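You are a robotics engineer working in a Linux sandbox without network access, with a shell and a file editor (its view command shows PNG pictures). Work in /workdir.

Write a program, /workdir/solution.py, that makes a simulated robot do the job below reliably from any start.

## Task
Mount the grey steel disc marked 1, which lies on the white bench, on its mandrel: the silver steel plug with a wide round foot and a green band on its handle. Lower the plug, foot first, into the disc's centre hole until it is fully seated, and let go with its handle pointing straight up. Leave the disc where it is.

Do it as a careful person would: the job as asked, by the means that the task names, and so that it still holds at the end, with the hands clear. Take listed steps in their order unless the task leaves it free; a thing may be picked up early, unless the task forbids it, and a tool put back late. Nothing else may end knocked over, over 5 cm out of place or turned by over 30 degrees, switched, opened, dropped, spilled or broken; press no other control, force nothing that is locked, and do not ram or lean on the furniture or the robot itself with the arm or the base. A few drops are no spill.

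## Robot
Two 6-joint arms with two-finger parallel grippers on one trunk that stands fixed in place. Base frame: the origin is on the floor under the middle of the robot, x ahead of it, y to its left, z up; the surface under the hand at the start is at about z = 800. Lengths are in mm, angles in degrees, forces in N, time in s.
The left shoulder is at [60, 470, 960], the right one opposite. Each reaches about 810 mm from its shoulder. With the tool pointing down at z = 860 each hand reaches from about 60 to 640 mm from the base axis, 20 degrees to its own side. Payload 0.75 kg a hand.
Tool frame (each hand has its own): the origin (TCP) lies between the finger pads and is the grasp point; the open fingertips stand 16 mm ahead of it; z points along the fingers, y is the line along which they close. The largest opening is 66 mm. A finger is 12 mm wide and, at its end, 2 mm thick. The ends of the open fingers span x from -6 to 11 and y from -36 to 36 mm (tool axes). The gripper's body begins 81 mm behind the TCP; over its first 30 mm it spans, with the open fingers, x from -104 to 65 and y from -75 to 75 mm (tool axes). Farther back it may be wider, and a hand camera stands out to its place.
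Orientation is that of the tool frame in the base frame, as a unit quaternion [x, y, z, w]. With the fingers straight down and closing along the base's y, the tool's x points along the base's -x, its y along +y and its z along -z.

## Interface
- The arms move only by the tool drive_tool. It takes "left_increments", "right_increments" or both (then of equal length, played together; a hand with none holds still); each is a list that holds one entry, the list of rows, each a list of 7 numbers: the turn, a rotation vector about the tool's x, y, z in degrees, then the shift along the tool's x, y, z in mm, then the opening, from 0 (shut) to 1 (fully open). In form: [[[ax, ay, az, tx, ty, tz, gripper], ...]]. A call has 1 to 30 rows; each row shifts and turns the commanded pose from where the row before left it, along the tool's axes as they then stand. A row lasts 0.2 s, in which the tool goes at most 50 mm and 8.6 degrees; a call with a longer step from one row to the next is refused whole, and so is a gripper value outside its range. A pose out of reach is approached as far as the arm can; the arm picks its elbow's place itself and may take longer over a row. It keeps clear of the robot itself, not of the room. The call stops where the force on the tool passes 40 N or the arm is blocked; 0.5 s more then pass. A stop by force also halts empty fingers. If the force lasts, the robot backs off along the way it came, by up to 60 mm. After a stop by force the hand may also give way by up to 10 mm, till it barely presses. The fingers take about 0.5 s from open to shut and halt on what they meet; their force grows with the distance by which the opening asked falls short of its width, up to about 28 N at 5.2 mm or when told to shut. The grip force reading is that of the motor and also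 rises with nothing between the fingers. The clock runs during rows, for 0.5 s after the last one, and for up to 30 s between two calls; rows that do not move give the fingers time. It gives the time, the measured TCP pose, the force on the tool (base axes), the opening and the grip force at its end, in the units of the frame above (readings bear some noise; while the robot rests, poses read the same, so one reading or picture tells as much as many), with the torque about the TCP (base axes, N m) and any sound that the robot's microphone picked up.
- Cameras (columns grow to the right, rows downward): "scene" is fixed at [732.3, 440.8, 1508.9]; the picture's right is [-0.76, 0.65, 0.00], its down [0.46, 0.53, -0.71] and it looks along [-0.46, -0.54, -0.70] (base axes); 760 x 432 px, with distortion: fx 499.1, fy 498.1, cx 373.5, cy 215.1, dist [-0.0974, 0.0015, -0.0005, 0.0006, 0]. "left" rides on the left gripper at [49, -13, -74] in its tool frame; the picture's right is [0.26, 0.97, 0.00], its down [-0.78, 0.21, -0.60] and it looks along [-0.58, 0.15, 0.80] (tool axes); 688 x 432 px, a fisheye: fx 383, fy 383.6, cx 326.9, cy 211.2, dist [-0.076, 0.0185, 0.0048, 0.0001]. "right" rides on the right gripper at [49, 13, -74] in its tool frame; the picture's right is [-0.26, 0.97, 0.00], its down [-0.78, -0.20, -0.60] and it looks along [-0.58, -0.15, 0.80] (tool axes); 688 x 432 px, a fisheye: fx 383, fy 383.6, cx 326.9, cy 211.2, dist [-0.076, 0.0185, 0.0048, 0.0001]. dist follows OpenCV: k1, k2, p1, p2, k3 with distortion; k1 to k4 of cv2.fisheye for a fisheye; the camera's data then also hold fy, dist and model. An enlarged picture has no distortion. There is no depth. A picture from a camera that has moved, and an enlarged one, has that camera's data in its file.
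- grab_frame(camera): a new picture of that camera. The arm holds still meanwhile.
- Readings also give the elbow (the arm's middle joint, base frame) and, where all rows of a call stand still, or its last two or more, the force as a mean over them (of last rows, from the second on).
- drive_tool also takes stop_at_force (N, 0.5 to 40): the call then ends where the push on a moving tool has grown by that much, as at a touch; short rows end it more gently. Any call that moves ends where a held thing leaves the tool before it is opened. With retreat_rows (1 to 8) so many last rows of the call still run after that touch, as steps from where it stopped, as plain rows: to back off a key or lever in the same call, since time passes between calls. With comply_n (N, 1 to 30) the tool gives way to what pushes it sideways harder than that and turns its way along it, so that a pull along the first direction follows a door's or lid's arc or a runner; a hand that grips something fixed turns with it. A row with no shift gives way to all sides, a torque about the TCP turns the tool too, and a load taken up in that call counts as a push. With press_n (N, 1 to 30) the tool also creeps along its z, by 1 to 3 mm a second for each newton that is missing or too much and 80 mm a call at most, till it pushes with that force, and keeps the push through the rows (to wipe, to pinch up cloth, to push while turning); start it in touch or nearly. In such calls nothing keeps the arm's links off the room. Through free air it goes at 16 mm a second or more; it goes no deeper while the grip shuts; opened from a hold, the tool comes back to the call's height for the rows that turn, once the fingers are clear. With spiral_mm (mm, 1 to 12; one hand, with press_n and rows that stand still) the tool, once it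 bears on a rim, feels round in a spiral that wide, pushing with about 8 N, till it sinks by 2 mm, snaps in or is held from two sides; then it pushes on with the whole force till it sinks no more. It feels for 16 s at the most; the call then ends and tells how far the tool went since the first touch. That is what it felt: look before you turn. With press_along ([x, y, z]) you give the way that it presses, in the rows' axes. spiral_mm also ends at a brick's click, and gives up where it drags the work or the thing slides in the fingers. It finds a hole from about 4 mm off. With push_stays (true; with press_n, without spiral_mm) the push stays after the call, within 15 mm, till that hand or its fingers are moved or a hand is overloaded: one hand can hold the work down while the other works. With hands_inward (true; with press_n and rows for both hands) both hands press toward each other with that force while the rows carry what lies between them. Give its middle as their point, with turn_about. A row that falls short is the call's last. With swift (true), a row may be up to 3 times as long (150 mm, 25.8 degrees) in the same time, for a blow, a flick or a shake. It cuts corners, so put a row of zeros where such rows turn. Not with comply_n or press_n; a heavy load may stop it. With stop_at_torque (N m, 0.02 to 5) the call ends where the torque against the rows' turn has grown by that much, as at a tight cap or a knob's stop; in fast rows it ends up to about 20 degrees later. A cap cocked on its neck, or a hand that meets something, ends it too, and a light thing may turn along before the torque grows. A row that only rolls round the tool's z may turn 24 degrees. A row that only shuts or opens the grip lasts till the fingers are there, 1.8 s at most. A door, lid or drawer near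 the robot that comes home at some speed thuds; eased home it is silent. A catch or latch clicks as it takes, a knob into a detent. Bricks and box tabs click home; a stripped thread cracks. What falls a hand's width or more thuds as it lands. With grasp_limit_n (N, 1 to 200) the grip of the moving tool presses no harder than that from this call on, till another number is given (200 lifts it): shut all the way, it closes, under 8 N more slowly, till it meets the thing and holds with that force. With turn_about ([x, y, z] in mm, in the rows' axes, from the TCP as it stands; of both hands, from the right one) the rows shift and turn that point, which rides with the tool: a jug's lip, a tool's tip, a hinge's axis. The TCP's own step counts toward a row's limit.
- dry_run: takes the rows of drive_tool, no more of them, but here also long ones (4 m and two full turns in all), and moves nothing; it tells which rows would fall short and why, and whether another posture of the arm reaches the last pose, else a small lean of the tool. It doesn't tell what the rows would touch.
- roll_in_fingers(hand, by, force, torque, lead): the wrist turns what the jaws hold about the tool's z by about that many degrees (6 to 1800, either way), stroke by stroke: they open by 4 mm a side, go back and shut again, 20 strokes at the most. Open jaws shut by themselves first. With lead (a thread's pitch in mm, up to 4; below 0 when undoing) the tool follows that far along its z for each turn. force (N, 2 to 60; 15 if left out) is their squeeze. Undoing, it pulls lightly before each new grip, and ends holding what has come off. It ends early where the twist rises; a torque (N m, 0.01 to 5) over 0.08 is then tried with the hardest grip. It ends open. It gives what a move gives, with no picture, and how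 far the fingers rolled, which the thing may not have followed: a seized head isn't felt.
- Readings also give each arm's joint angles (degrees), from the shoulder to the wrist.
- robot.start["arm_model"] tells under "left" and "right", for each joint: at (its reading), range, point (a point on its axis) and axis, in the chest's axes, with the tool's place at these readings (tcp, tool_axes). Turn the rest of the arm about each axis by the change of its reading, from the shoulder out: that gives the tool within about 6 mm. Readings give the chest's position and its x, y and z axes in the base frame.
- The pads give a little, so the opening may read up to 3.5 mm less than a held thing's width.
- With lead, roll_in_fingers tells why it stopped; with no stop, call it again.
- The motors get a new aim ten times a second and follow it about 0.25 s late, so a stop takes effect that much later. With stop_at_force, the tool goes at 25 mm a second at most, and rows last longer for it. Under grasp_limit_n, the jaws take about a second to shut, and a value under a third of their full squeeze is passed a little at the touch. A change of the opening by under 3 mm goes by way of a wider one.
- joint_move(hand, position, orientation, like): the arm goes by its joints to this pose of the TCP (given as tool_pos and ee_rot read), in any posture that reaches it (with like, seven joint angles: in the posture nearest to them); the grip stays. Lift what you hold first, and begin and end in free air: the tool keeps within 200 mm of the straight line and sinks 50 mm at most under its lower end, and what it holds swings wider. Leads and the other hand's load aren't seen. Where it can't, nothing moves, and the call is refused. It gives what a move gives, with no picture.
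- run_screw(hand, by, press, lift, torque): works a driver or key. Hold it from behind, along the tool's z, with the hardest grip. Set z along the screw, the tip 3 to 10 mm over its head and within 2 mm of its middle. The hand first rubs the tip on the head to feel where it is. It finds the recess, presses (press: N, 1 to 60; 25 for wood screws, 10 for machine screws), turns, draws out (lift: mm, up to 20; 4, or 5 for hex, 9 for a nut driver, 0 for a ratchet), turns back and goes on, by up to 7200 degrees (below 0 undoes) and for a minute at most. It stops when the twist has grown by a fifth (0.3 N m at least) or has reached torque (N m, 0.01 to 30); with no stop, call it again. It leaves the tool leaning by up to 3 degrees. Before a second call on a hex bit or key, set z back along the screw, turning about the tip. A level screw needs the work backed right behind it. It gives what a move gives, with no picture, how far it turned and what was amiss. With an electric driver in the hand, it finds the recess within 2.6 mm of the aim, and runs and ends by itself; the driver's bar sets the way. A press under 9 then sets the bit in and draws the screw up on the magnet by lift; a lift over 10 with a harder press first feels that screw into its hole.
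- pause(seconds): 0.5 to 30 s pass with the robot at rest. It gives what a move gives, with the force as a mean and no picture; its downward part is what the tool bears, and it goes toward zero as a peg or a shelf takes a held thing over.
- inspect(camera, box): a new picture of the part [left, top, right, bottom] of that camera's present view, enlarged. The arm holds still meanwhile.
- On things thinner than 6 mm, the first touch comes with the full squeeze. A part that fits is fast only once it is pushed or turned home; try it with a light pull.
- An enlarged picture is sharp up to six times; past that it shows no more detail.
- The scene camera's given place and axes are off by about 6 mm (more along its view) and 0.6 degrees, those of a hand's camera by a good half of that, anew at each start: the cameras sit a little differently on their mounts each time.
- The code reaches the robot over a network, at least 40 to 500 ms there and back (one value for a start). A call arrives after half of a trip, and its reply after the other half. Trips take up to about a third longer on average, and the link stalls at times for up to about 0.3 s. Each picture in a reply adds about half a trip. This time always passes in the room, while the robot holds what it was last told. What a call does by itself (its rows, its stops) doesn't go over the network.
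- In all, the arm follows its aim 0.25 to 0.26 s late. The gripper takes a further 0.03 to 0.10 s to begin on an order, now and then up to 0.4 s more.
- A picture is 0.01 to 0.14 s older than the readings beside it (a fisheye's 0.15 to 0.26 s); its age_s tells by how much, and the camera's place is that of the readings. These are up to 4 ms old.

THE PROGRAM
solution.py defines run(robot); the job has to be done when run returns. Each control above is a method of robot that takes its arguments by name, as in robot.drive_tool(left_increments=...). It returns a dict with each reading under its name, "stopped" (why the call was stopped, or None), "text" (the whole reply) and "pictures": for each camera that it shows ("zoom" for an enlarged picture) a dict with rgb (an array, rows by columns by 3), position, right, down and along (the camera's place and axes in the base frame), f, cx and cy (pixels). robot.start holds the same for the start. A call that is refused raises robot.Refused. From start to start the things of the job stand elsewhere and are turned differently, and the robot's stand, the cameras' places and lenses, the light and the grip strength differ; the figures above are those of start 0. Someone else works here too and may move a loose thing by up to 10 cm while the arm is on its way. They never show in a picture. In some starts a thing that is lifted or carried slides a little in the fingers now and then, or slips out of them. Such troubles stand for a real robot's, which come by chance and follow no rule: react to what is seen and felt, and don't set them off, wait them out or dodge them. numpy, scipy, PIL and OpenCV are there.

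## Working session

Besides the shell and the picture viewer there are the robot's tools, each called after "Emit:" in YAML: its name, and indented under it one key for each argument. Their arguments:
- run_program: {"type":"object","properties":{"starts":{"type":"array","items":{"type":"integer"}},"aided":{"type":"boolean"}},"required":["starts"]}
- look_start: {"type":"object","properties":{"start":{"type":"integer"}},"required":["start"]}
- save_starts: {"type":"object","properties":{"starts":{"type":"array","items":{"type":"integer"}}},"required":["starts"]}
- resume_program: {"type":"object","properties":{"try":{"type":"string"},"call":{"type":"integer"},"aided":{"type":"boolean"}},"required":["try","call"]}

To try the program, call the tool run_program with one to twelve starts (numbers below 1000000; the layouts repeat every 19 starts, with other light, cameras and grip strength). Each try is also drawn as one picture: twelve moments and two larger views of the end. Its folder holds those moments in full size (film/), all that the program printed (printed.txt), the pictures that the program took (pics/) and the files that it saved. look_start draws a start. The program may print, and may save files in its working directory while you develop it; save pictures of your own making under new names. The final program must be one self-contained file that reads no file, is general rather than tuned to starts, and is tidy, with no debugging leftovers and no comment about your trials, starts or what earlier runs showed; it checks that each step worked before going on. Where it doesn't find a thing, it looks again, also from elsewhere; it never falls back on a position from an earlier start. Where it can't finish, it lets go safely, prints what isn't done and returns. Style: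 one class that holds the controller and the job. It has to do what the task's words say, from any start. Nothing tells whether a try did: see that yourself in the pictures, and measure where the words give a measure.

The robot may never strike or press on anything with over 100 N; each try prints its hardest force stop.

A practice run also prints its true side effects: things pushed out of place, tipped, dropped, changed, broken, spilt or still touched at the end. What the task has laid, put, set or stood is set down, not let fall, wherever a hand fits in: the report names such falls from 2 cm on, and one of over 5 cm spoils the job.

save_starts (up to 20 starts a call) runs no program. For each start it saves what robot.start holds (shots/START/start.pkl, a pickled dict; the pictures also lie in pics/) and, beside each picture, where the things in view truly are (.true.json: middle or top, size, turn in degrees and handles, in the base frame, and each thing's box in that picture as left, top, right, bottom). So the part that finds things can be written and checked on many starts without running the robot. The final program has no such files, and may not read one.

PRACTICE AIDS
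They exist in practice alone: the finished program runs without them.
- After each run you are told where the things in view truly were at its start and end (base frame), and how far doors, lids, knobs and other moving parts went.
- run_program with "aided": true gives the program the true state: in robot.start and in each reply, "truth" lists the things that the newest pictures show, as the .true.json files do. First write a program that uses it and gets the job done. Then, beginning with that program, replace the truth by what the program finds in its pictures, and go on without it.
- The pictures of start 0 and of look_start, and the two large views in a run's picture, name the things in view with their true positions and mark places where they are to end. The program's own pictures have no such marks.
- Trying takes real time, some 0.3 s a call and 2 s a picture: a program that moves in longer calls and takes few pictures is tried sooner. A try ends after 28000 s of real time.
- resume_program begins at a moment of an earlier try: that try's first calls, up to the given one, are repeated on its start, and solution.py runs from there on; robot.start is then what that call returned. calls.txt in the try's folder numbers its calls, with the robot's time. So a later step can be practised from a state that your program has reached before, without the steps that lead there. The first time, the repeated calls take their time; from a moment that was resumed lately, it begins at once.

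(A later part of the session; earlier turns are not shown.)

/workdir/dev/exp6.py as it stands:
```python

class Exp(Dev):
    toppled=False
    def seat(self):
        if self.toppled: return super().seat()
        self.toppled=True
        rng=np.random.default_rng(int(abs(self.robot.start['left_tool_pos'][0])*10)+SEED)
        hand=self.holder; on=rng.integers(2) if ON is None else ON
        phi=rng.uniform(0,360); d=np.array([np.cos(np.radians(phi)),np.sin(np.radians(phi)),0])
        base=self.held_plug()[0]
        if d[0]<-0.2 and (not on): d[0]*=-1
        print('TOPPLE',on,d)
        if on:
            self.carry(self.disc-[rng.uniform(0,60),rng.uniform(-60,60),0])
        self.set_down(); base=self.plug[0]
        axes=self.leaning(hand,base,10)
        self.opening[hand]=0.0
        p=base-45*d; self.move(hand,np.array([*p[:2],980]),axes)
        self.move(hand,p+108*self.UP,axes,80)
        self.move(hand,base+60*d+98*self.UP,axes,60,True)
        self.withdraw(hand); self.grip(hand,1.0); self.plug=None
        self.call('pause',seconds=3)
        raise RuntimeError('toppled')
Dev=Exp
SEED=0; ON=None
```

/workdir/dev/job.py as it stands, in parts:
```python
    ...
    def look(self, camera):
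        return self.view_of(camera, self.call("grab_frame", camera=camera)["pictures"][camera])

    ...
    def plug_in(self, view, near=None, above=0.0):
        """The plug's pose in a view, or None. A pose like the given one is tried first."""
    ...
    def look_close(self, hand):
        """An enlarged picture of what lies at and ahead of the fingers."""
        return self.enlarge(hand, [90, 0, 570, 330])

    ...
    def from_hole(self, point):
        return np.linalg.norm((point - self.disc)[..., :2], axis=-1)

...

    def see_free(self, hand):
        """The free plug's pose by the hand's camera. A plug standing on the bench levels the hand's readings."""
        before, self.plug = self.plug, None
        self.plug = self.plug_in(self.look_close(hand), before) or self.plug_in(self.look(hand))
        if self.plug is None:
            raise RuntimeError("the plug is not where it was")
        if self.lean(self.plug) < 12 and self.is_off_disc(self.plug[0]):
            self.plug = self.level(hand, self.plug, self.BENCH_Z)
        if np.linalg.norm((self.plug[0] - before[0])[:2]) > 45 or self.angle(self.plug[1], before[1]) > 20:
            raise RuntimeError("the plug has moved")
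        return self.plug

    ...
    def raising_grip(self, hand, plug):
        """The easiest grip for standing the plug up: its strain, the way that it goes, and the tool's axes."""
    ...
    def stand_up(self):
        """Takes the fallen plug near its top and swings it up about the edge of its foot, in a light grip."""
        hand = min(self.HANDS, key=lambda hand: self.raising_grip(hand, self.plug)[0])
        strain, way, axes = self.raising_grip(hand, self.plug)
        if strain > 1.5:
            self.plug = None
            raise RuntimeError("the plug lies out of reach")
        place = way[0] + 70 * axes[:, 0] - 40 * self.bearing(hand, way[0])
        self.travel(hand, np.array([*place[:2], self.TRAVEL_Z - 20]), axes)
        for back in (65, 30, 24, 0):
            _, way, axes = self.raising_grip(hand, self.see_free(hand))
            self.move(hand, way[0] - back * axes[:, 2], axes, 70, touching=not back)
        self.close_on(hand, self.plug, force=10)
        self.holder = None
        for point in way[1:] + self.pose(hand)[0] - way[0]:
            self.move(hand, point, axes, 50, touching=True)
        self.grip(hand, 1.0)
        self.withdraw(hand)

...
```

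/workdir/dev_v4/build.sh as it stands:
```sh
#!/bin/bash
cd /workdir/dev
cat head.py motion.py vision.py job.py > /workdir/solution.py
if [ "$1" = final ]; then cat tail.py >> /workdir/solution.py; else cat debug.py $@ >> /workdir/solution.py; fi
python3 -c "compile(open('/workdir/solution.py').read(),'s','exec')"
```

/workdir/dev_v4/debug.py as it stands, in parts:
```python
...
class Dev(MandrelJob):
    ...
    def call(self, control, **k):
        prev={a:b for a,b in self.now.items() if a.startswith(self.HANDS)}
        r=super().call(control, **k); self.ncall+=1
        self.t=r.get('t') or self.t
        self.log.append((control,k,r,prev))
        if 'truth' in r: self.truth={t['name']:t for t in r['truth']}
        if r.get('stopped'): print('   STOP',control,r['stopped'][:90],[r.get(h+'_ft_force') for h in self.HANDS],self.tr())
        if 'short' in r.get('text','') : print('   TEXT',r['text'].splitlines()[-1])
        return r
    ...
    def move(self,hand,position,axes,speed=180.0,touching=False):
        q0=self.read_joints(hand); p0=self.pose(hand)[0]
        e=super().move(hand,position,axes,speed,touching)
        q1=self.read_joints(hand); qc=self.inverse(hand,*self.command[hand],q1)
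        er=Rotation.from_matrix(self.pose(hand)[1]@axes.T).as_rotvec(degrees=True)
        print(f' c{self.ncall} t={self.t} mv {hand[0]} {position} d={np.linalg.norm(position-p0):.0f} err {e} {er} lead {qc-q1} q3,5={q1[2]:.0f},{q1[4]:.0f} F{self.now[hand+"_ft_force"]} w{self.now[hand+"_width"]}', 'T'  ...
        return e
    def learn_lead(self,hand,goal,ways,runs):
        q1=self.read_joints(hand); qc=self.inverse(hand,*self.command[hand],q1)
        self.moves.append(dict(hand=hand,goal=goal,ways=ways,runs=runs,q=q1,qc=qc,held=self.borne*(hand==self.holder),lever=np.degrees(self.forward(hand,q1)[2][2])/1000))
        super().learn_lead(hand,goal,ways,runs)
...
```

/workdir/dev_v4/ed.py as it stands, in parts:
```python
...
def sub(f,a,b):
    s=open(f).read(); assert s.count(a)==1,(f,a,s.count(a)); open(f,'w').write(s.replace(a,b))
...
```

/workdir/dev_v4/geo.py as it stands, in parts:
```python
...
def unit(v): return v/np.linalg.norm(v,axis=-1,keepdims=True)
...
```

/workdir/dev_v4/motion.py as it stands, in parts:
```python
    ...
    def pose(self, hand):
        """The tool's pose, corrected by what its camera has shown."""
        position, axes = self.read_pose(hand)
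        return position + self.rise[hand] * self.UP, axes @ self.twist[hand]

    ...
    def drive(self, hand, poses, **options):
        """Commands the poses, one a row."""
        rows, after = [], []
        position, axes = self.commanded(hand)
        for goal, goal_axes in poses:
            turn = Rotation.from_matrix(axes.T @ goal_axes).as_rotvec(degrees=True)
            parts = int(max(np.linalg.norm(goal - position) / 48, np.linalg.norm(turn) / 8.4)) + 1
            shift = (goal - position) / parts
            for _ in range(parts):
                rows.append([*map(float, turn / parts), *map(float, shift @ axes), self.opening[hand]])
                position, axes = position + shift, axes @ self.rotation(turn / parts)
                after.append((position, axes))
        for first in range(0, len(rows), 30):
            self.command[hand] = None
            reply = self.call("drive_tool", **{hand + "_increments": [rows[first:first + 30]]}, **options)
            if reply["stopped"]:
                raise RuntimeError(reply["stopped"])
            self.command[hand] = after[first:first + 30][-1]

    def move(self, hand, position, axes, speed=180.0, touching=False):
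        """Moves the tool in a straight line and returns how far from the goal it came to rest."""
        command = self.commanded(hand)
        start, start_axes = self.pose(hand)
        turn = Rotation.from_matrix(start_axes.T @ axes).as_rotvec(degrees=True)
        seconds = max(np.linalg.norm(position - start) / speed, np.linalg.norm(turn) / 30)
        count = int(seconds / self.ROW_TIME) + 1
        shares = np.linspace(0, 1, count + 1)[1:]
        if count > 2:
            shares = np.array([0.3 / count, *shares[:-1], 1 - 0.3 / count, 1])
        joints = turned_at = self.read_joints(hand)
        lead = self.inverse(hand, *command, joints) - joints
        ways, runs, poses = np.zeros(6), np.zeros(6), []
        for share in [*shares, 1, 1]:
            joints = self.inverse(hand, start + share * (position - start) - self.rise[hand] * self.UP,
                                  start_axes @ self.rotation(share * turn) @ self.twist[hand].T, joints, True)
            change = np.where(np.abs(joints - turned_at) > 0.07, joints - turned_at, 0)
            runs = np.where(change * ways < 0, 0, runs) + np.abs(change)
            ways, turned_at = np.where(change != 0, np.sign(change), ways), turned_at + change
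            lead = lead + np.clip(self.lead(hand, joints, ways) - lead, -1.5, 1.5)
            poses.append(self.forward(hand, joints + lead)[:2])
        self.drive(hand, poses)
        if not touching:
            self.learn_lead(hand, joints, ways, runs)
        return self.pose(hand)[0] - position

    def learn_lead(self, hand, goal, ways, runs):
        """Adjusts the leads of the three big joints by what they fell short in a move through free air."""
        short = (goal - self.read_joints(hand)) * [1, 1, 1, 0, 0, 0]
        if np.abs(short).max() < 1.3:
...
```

View /tmp/m.png

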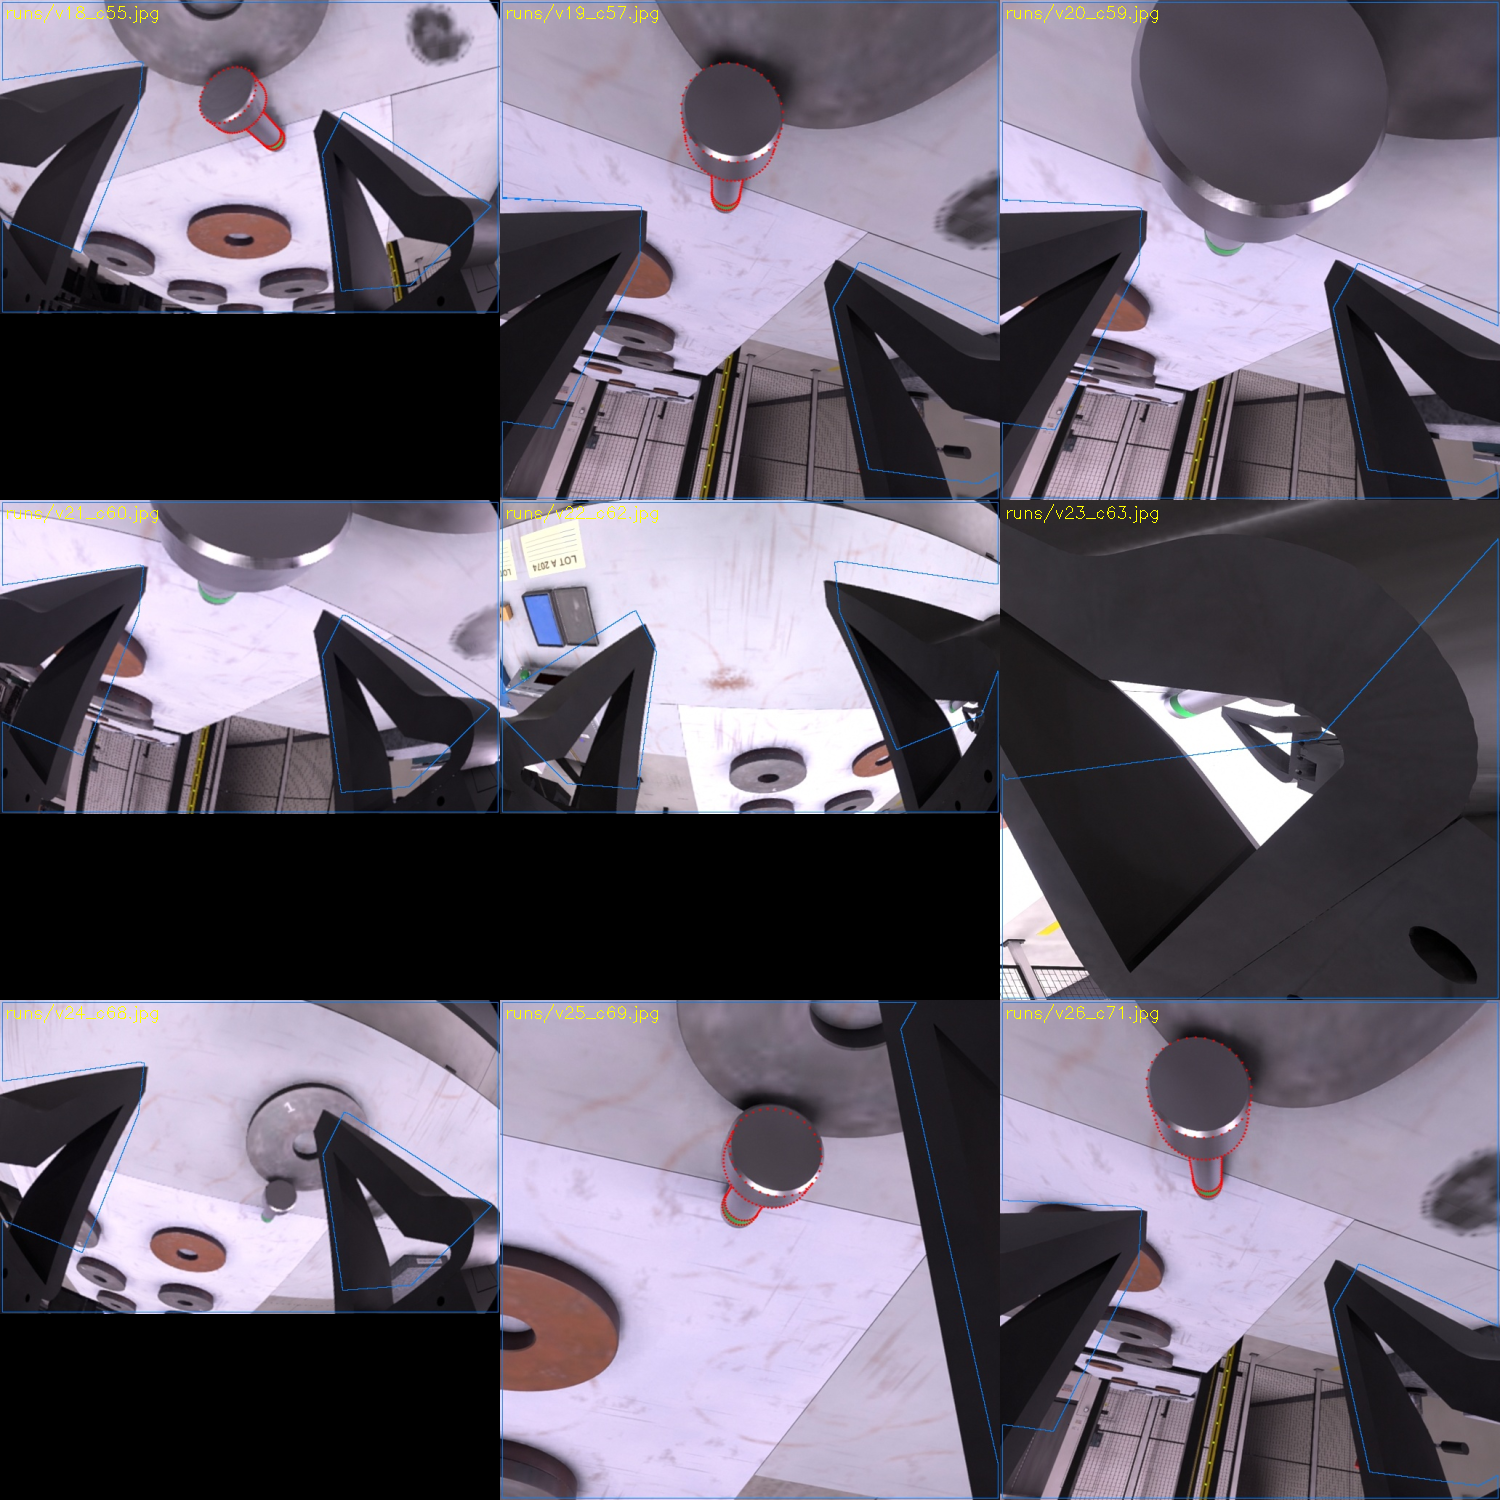

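```bash
cd /workdir; cat runs/020_start17/printed.txt | cut -c1-150; awk '/TOPPLE/{f=1} f' runs/020_start17/dbg.txt | sed -n 8,75p | cut -c1-200
```

```text
PICK right 25
HANDOVER
PICK left 34.5
TOPPLE 0 [0.9 0.5 0. ]
Trouble: toppled.
STANDUP (array([380. ,   8.5, 834.6]), array([ 0.9,  0.5, -0.2]))
STANDUP (array([382.7,   5.3, 834.1]), array([ 0.8,  0.6, -0.2]))
STANDUP (array([383.3,   6. , 830.9]), array([ 0.8,  0.6, -0.1]))
STANDUP (array([380.8,   4.5, 830. ]), array([ 0.8,  0.6, -0.1]))
   STOP drive_tool stopped in row 6 (right hand): the held thing left the tool; the commanded pose is now the [[-0.3, 0.1, -0.3], [-3.7, -6.0, 3.9]] b
Trouble: stopped in row 6 (right hand): the held thing left the tool; the commanded pose is now the measured one.
STANDUP (array([381. ,  -4.6, 837. ]), array([ 0.8,  0.6, -0.2]))
   STOP drive_tool stopped in row 6 (right hand): the held thing left the tool; the commanded pose is now the [[0.1, 0.2, -0.4], [-2.4, -3.8, 3.4]] bo
Trouble: stopped in row 6 (right hand): the held thing left the tool; the commanded pose is now the measured one.
STANDUP (array([378.1,  -3.6, 833.7]), array([ 0.8,  0.6, -0.2]))
STANDUP (array([375.9,  -1.4, 830.5]), array([ 0.8,  0.6, -0.1]))
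   STOP drive_tool stopped in row 6 (right hand): the held thing left the tool; the commanded pose is now the [[-0.8, 0.3, -0.6], [-7.4, -9.1, 3.7]] b
Trouble: stopped in row 6 (right hand): the held thing left the tool; the commanded pose is now the measured one.
STANDUP (array([374.7,  -7. , 833.6]), array([ 0.8,  0.6, -0.2]))
   STOP drive_tool stopped in row 6 (right hand): the held thing left the tool; the commanded pose is now the [[0.3, -1.6, -0.7], [-2.3, -3.1, 5.3]] b
Trouble: stopped in row 6 (right hand): the held thing left the tool; the commanded pose is now the measured one.
STANDUP (array([371.9, -10.8, 833.7]), array([ 0.8,  0.6, -0.2]))
   STOP drive_tool stopped in row 8 (right hand): the held thing left the tool; the commanded pose is now the [[-0.5, 0.3, 0.1], [-4.0, -4.6, -1.7]] b
Trouble: stopped in row 8 (right hand): the held thing left the tool; the commanded pose is now the measured one.
STANDUP (array([368.3, -13.6, 833.6]), array([ 0.8,  0.6, -0.2]))
PICK right 20.0
HANDOVER
PICK left 29.5
SEAT
The foot is 0.6 mm above the bottom, 0.7 mm off centre, leaning 0.5 degrees.
Done: the plug is seated in the disc marked 1.
 c41 t=85.5 mv l [358.9  48.6 980. ] d=96 err [ 0.4  0.6 -1.4] [-0.2 -0.   0.2] lead [ 0.  -2.3 -0.4 -0.2  0.6  0.2] q3,5=71,73 F[11.2, -17.7, 1.4] w0.3 
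 c42 grip left 1.0 66.1 0.1 [358.2  50.7 978.8] twist [-1.1  1.5  0.8] -6.4
Trouble: toppled.
   plug v13_c45.jpg (array([380. ,   8.5, 834.6]), array([48.7, 28.8]), '147/0.79') bore=[427.0, 34.0, 821.0]/99 stee=[382.0, 134.0, 809.0]/0 cpu 0.7 
STANDUP (array([380. ,   8.5, 834.6]), array([ 0.9,  0.5, -0.2]))
 c46 t=97.5 mv l [ 300.   390.  1070.1] d=356 err [ 1.3  0.7 -0. ] [ 0.1 -0.  -0.3] lead [ 0.1 -1.4 -0.  -0.   0.1  0.2] q3,5=108,91 F[10.1, -4.4, 1.1] w66.1 
 c47 t=101.3 mv r [375.9 -11.6 960. ] d=403 err [-3.3 -0.1 -1.5] [-0.1  0.5 -0.1] lead [-0.1 -0.2 -0.9 -0.4 -0.3 -0.1] q3,5=78,53 F[-8.2, -14.6, -1.5] w66.0 
   plug v14_c48.jpg (array([374.8,  -1.6, 829.2]), array([49.3, 27.4]), '126/0.78') bore=[427.0, 34.0, 821.0]/99 stee=[382.0, 134.0, 809.0]/0 cpu 0.3 
 c49 t=105.6 mv r [422.1  24.8 874.5] d=104 err [-0.6  0.  -1.5] [-0.1  0.3 -0.2] lead [-0.2 -0.5 -0.6 -0.3 -0.5  0.1] q3,5=66,48 F[-10.9, -16.5, 1.0] w66.0 
   plug v15_c50.jpg (array([375.2,   1.2, 829.7]), array([49.3, 27.4]), '113/0.79') bore=[427.0, 34.0, 821.0]/99 stee=[382.0, 134.0, 809.0]/0 cpu 1.3 
 c51 t=110.0 mv r [437.   35.5 844.4] d=34 err [ 0.4 -0.6 -1.5] [-0.1  0.3 -0.1] lead [-0.1 -0.6 -0.4 -0.3 -0.5 -0.1] q3,5=61,48 F[-10.9, -15.7, 2.0] w66.0 
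   plug v16_c52.jpg (array([375.5,   2.3, 829.9]), array([49.3, 27.4]), '98/0.88') bore=[427.0, 34.0, 821.0]/99 stee=[382.0, 134.0, 809.0]/0 cpu 0.3 
 c53 t=112.6 mv r [439.9  38.  839.6] d=5 err [ 0.2  0.7 -0.4] [ 0.1  0.  -0.2] lead [-0.1 -0.7 -0.2 -0.1 -0.3 -0.3] q3,5=59,48 F[-11.3, -17.9, 0.7] w66.0 
   plug v17_c54.jpg (array([375.5,   2.2, 830. ]), array([49.3, 27.5]), '98/0.93') bore=[427.0, 34.0, 821.0]/99 stee=[382.0, 134.0, 809.0]/0 cpu 0.2 
 c55 t=115.4 mv r [449.6  43.5 818.6] d=23 err [-1.8  5.4 15.6] [ 1.3 -0.6  0.4] lead [-0.5  0.7 -0.3 -0.2 -0.2 -0.2] q3,5=56,47 F[-14.2, -17.1, 12.0] w65.9 T
 c56 grip right 0.0 24.6 7.5 [453.9  47.9 834.3] twist [ 1.6 -0.7 -0.7] -2.8
 c57 t=126.0 mv r [445.6  43.3 864.8] d=32 err [ 0.7 -0.1  3.8] [ 0.3 -0.2  0.1] lead [ 0.1 -2.7 -0.5  0.   0.2 -0. ] q3,5=54,52 F[2.7, 3.3, -6.2] w0.1 T
 c58 t=128.4 mv r [428.8  33.9 890.2] d=29 err [1.1 0.2 1.7] [ 0.2 -0.2 -0.1] lead [ 0.1 -3.   0.1 -0.   0.1  0.1] q3,5=60,52 F[16.3, 22.9, -1.9] w0.1 T
 c59 t=130.9 mv r [405.4  20.9 907.5] d=32 err [ 0.  -0.4  1.5] [ 0.1 -0.2 -0.2] lead [-0.  -2.7 -0.2  0.2 -0.  -0.1] q3,5=69,51 F[12.5, 20.2, -1.3] w0.1 T
 c60 t=133.5 mv r [378.2   5.8 914.6] d=31 err [ 2.  -1.2  2.5] [ 0.3 -0.2 -0.4] lead [ 0.2 -2.6 -0.1  0.  -0.1 -0. ] q3,5=77,49 F[11.6, 19.1, -2.0] w0.1 T
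 c61 t=136.0 mv r [350.5  -9.6 910.7] d=34 err [ 1.  -0.6  1.9] [ 0.3  0.2 -0.3] lead [ 0.2 -2.5  0.1 -0.5 -0.3  0.2] q3,5=86,45 F[9.4, 17.5, -1.1] w0.1 T
 c62 grip right 1.0 66.1 0.0 [351.5 -10.4 913.2] twist [ 1.6 -0.7 -0.7] -2.8
 c63 t=140.9 mv r [351.5 -10.4 980. ] d=67 err [-0.2 -1.  -0.6] [-0.   0.1  0. ] lead [-0.  -2.6 -0.6 -0.1  0.1 -0.2] q3,5=79,56 F[-0.9, 0.7, -9.1] w66.1 
   plug v18_c65.jpg (array([382.7,   5.3, 834.1]), array([46.2, 32.7]), '149/0.80') bore=[427.0, 34.0, 821.0]/99 stee=[382.0, 134.0, 809.0]/0 cpu 0.7 
STANDUP (array([382.7,   5.3, 834.1]), array([ 0.8,  0.6, -0.2]))
 c66 t=144.9 mv r [377.7 -13.3 960. ] d=33 err [1.  1.  5.9] [ 0.7 -0.4  0.1] lead [-0.1 -0.2 -0.3 -0.1 -0.  -0. ] q3,5=79,51 F[-2.5, 0.4, 4.3] w66.1 
   plug v19_c67.jpg (array([377.9,  -4.8, 829.1]), array([46.8, 31.5]), '120/0.74') bore=[427.0, 34.0, 821.0]/99 stee=[382.0, 134.0, 809.0]/0 cpu 0.2 
 c68 t=149.2 mv r [422.8  25.5 874.6] d=108 err [-1.2 -1.9 -2. ] [-0.5  0.3 -0. ] lead [-0.1 -0.4 -0.7 -0.1 -0.5  0.2] q3,5=67,47 F[-12.2, -16.2, 0.1] w66.1 
   plug v20_c69.jpg (array([378.2,  -2.5, 829.9]), array([47. , 31.4]), '115/0.80') bore=[427.0, 34.0, 821.0]/99 stee=[382.0, 134.0, 809.0]/0 cpu 1.5 
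 c70 t=153.8 mv r [437.   36.8 845. ] d=34 err [-0.2  0.4 -1.5] [-0.3  0.1  0.2] lead [-0.2 -0.7 -0.2  0.1 -0.5 -0.1] q3,5=61,46 F[-13.6, -18.1, 1.5] w66.1 
   plug v21_c71.jpg (array([378.2,  -1.9, 830.2]), array([46.9, 31.4]), '98/0.86') bore=[427.0, 34.0, 821.0]/99 stee=[382.0, 134.0, 809.0]/0 cpu 0.3 
 c72 t=156.4 mv r [439.4  39.1 840. ] d=5 err [-1.2 -0.8 -2.1] [-0.3  0.2  0.1] lead [-0.2 -0.7 -0.5  0.  -0.4  0.1] q3,5=61,46 F[-13.5, -18.2, 1.1] w66.1 
   plug v22_c73.jpg (array([378. ,  -1.7, 830.5]), array([46.9, 31.4]), '97/0.92') bore=[427.0, 34.0, 821.0]/99 stee=[382.0, 134.0, 809.0]/0 cpu 0.2 
 c74 t=159.1 mv r [448.5  45.4 818.9] d=23 err [-0.3  5.8 15.4] [ 1.2 -0.7  0.5] lead [-0.4  0.5  0.2 -0.2 -0.4  0.1] q3,5=56,46 F[-14.6, -17.9, 11.6] w66.0 T
 c75 grip right 0.0 29.7 7.4 [452.7  50.3 834.3] twist [ 1.6 -0.7 -0.7] -2.8
 c76 t=169.2 mv r [444.9  45.1 864.8] d=32 err [ 0.4 -1.9 -1.5] [-0.   0.1 -0.1] lead [ 0.2 -2.9 -1.   0.   0.4 -0.2] q3,5=56,51 F[3.2, 3.2, -7.9] w0.0 T
 c77 t=171.7 mv r [428.9  34.3 890.2] d=33 err [2.1 0.1 1.2] [ 0.3 -0.1 -0.2] lead [ 0.2 -3.1  0.3 -0.3  0.1  0.3] q3,5=61,51 F[14.4, 21.3, -3.1] w0.0 T
 c78 t=174.3 mv r [406.6  19.4 907.6] d=33 err [ 1.2 -0.5  1.1] [ 0.4 -0.1 -0.4] lead [ 0.1 -2.7 -0.3  0.   0.2 -0.2] q3,5=70,49 F[13.4, 20.8, -0.8] w0.0 T
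 c79 t=176.8 mv r [380.7   2.1 914.7] d=32 err [ 0.7 -0.4  1.5] [ 0.1  0.1 -0.1] lead [ 0.2 -2.7  0.1 -0.4 -0.3  0.4] q3,5=79,47 F[11.0, 19.0, -1.5] w0.0 T
 c80 t=179.4 mv r [354.4 -15.5 910.8] d=33 err [ 0.9 -0.4 -0. ] [ 0.2 -0.1 -0.2] lead [ 0.1 -2.6 -0.1  0.1  0.1 -0.1] q3,5=88,43 F[10.5, 17.6, -1.1] w0.0 T
 c81 grip right 1.0 65.7 0.0 [354.9 -15.9 911.2] twist [ 1.6 -0.7 -0.7] -2.8
 c82 t=184.2 mv r [354.9 -15.9 980. ] d=69 err [-0.1 -1.2 -1.5] [-0.1  0.2 -0. ] lead [ 0.1 -2.6 -0.7 -0.2  0.1 -0.1] q3,5=81,54 F[0.2, -0.3, -8.8] w65.7 
   plug v23_c84.jpg (array([383.3,   6. , 830.9]), array([45.1, 34.2]), '152/0.81') bore=[428.0, 34.0, 821.0]/99 stee=[383.0, 135.0, 809.0]/0 cpu 0.8 
STANDUP (array([383.3,   6. , 830.9]), array([ 0.8,  0.6, -0.1]))
 c85 t=188.0 mv r [378. -12. 960.] d=30 err [-0.8 -2.2  0.9] [ 0.2 -0.  -0.2] lead [-0.1  0.  -1.4  0.1  0.3 -0.5] q3,5=80,50 F[-10.4, -14.8, -3.3] w65.7 
   plug v24_c86.jpg (array([379.5,  -6.1, 828.3]), array([45.7, 33.2]), '108/0.66') bore=[428.0, 34.0, 821.0]/99 stee=[383.0, 135.0, 809.0]/0 cpu 1.0 
 c87 t=193.3 mv r [423.5  25.8 874.4] d=106 err [ 1.   0.5 -0.8] [ 0.2  0.2 -0.1] lead [-0.  -0.5 -0.8 -0.5 -0.2  0.4] q3,5=67,46 F[-11.5, -15.9, 1.6] w65.7 
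   plug v25_c88.jpg (array([379.5,  -4.2, 829.4]), array([45.9, 33. ]), '111/0.80') bore=[428.0, 34.0, 821.0]/99 stee=[383.0, 135.0, 809.0]/0 cpu 0.3 
 c89 t=196.7 mv r [437.   37.2 844.7] d=33 err [0.2 1.1 0.5] [ 0.1 -0.1  0.2] lead [-0.1 -0.5 -0.7 -0.2 -0.1  0.2] q3,5=62,45 F[-12.7, -19.3, 2.3] w65.7 
   plug v26_c90.jpg (array([379.4,  -3.6, 829.6]), array([45.9, 33. ]), '92/0.81') bore=[428.0, 34.0, 821.0]/99 stee=[383.0, 135.0, 809.0]/0 cpu 0.3 
 c91 t=199.2 mv r [439.2  39.4 839.8] d=6 err [-0.3  0.6  0.5] [ 0.2 -0.1  0. ] lead [-0.1 -0.4 -0.8 -0.1  0.1  0.1] q3,5=61,45 F[-13.2, -18.9, 1.7] w65.7 
   plug v27_c92.jpg (array([379.4,  -3.4, 829.7]), array([45.9, 33. ]), '92/0.84') bore=[428.0, 34.0, 821.0]/99 stee=[383.0, 135.0, 809.0]/0 cpu 0.2 
 c93 t=202.0 mv r [448.4  46.1 818.7] d=24 err [-0.5  6.2 15.7] [ 1.6 -0.9  0.5] lead [-0.4  0.9 -0.7 -0.2  0.3  0. ] q3,5=57,45 F[-15.0, -19.6, 10.9] w65.6 T
 c94 grip right 0.0 28.0 6.1 [453.6  51.  834.6] twist [ 1.6 -0.7 -0.7] -2.8
 c95 t=212.1 mv r [445.8  45.4 864.9] d=32 err [ 0.6 -0.   0.8] [ 0.3  0.  -0.1] lead [ 0.1 -2.9 -1.  -0.1  0.3 -0.2] q3,5=55,50 F[1.7, 1.3, -7.5] w0.0 T
 c96 t=214.6 mv r [430.1  34.1 890.2] d=31 err [1.8 0.2 0.9] [ 0.2 -0.1 -0.4] lead [ 0.1 -3.1  0.3  0.1 -0.  -0.1] q3,5=61,50 F[13.8, 19.6, -3.4] w0.0 T
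 c97 t=217.2 mv r [408.4  18.5 907.4] d=33 err [ 0.9 -0.8  0.1] [ 0.2 -0.1 -0.5] lead [ 0.1 -2.7 -0.3  0.2  0.1 -0.4] q3,5=70,48 F[14.0, 20.3, -1.1] w0.0 T
 c98 t=219.8 mv r [383.2   0.4 914.4] d=32 err [ 1.3 -0.5  0.7] [ 0.1  0.1 -0.2] lead [ 0.2 -2.7  0.1 -0.2 -0.3  0.2] q3,5=79,46 F[12.2, 18.9, -1.3] w0.0 T
 c99 t=222.3 mv r [357.6 -18.  910.5] d=33 err [ 1.6 -1.   1.1] [ 0.2 -0.1 -0.4] lead [ 0.2 -2.5 -0.1  0.2 -0.1 -0.3] q3,5=89,42 F[9.7, 16.5, -1.0] w0.0 T
 c100 grip right 1.0 65.7 0.2 [358.4 -18.7 911.8] twist [ 1.6 -0.7 -0.7] -2.8
 c101 t=227.2 mv r [358.4 -18.7 980. ] d=68 err [0.6 0.7 2. ] [ 0.2 -0.2  0.3] lead [ 0.  -2.5 -0.6 -0.   0.1  0.1] q3,5=81,53 F[0.2, 0.6, -9.1] w65.7 
   plug v28_c103.jpg (array([380.8,   4.5, 830. ]), array([45.2, 34.1]), '151/0.81') bore=[426.0, 31.0, 821.0]/99 stee=[384.0, 136.0, 809.0]/0 cpu 0.6 
STANDUP (array([380.8,   4.5, 830. ]), array([ 0.8,  0.6, -0.1]))
 c104 t=230.8 mv r [375.7 -13.6 960. ] d=28 err [-0.6  2.4  1.5] [-0.1 -0.1 -0. ] lead [-0.4 -0.7  0.   0.4 -0.7 -0.6] q3,5=79,51 F[-9.5, -13.7, -2.3] w65.7 
   plug v29_c105.jpg (array([377.2,  -9. , 829.1]), array([45.8, 33. ]), '117/0.72') bore=[426.0, 31.0, 821.0]/99 stee=[384.0, 136.0, 809.0]/0 cpu 0.3 
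 c106 t=235.2 mv r [421.2  22.8 874.9] d=104 err [ 0.4 -2.7 -1.3] [-0.5  0.1 -0.1] lead [-0.1 -0.5 -0.5  0.1 -0.5 -0.3] q3,5=69,46 F[-9.7, -14.5, 2.5] w65.7 
   plug v30_c107.jpg (array([377.3,  -6.8, 829.3]), array([45.9, 32.9]), '111/0.78') bore=[426.0, 31.0, 821.0]/99 stee=[384.0, 136.0, 809.0]/0 cpu 0.2 
 c108 t=238.6 mv r [434.8  34.5 844.7] d=35 err [-0.6 -1.2 -0.4] [-0.3  0.   0.1] lead [-0.2 -0.5 -0.6  0.3 -0.4 -0.3] q3,5=64,45 F[-8.5, -10.7, 2.7] w65.7 
```

```bash
cd /workdir; cp -r dev dev_v5; cd dev; cat ed.py; cat > p8.py <<'E'
from ed import *
sub('motion.py','''            if reply["stopped"]:
                raise RuntimeError(reply["stopped"])
            self.command[hand] = after''','''            if reply["stopped"]:
                raise RuntimeError(reply["stopped"])
            if "out of reach" in reply["text"]:
                break
            self.command[hand] = after''')
sub('motion.py','''        """Commands the poses, one a row."""''','''        """Commands the poses, one a row. After a stop or a row that falls short, the command is not known."""''')
sub('motion.py','''        self.drive(hand, poses)
        if not touching:
            self.learn_lead(hand, joints, ways, runs)
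        return self.pose(hand)[0] - position
''','''        self.drive(hand, poses)
        off = self.pose(hand)[0] - position
        if not touching:
            self.learn_lead(hand, joints, ways, runs)
            if np.linalg.norm(off) > 30:
                self.command[hand] = None
        return off
''')
sub('job.py','''    def see_free(self, hand):
        """The free plug's pose by the hand's camera. A plug standing on the bench levels the hand's readings."""
        before, self.plug = self.plug, None
        self.plug = self.plug_in(self.look_close(hand), before) or self.plug_in(self.look(hand))
        if self.plug is None:
''','''    def see_free(self, hand, may_hide=False):
        """The free plug's pose by the hand's camera. A plug standing on the bench levels the hand's readings."""
        before, self.plug = self.plug, None
        self.plug = self.plug_in(self.look_close(hand), before) or self.plug_in(self.look(hand))
        if self.plug is None and may_hide:
            self.plug = before
        if self.plug is None:
''')
sub('job.py','''        for back in (65, 30, 24, 0):
            _, way, axes = self.raising_grip(hand, self.see_free(hand))
            self.move(hand, way[0] - back * axes[:, 2], axes, 70, touching=not back)
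''','''        for back in (65, 36, 30, 0):
            # From close by, the foot may hide the handle; and the fingers keep off the disc.
            _, way, axes = self.raising_grip(hand, self.see_free(hand, may_hide=back < 65))
            away = axes[:, 1] * (axes[:, 1] @ self.unit((way[0] - self.disc) * [1, 1, 0]))
            aside = np.clip(self.DISC_RADIUS + 42 - self.from_hole(way[0]), 0, 18) * away
            self.move(hand, way[0] + aside - back * axes[:, 2], axes, 70, touching=not back)
''')
sub('job.py','''        for point in way[1:] + self.pose(hand)[0] - way[0]:
            self.move(hand, point, axes, 50, touching=True)
''','''        for point in way[1:] + np.linspace(1, 0, 6)[1:, None] * (self.pose(hand)[0] - way[0]):
            self.move(hand, point, axes, 50, touching=True)
''')
E
python3 p8.py; sed -i "s/if 'short' in r.get('text','') : print('   TEXT',r\['text'\].splitlines()\[-1\])/if 'out of reach' in r.get('text','') : print('SHORT',[l for l in r['text'].splitlines() if 'out of reach' in l])/" debug.py; grep -n SHORT debug.py; ./build.sh exp6.py; grep -n "way\[1:\]" -B8 -A6 job.py
```

```text
import os
os.chdir('/workdir/dev')
def sub(f,a,b):
    s=open(f).read(); assert s.count(a)==1,(f,a,s.count(a)); open(f,'w').write(s.replace(a,b))
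def block(f,start,end,new):
    s=open(f).read(); i=s.index(start); k=s.index(end,i) if end else len(s); open(f,'w').write(s[:i]+new+s[k:])
18:        if 'out of reach' in r.get('text','') : print('SHORT',[l for l in r['text'].splitlines() if 'out of reach' in l])
266-        for back in (65, 36, 30, 0):
267-            # From close by, the foot may hide the handle; and the fingers keep off the disc.
268-            _, way, axes = self.raising_grip(hand, self.see_free(hand, may_hide=back < 65))
269-            away = axes[:, 1] * (axes[:, 1] @ self.unit((way[0] - self.disc) * [1, 1, 0]))
270-            aside = np.clip(self.DISC_RADIUS + 42 - self.from_hole(way[0]), 0, 18) * away
271-            self.move(hand, way[0] + aside - back * axes[:, 2], axes, 70, touching=not back)
272-        self.close_on(hand, self.plug, force=10)
273-        self.holder = None
274:        for point in way[1:] + np.linspace(1, 0, 6)[1:, None] * (self.pose(hand)[0] - way[0]):
275-            self.move(hand, point, axes, 50, touching=True)
276-        self.grip(hand, 1.0)
277-        self.withdraw(hand)
278-
279-    def bring(self, base, speed, touching=False, within=None):
280-        """Moves the held plug, upright, to have its base there; returns how far off it came to rest."""
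```

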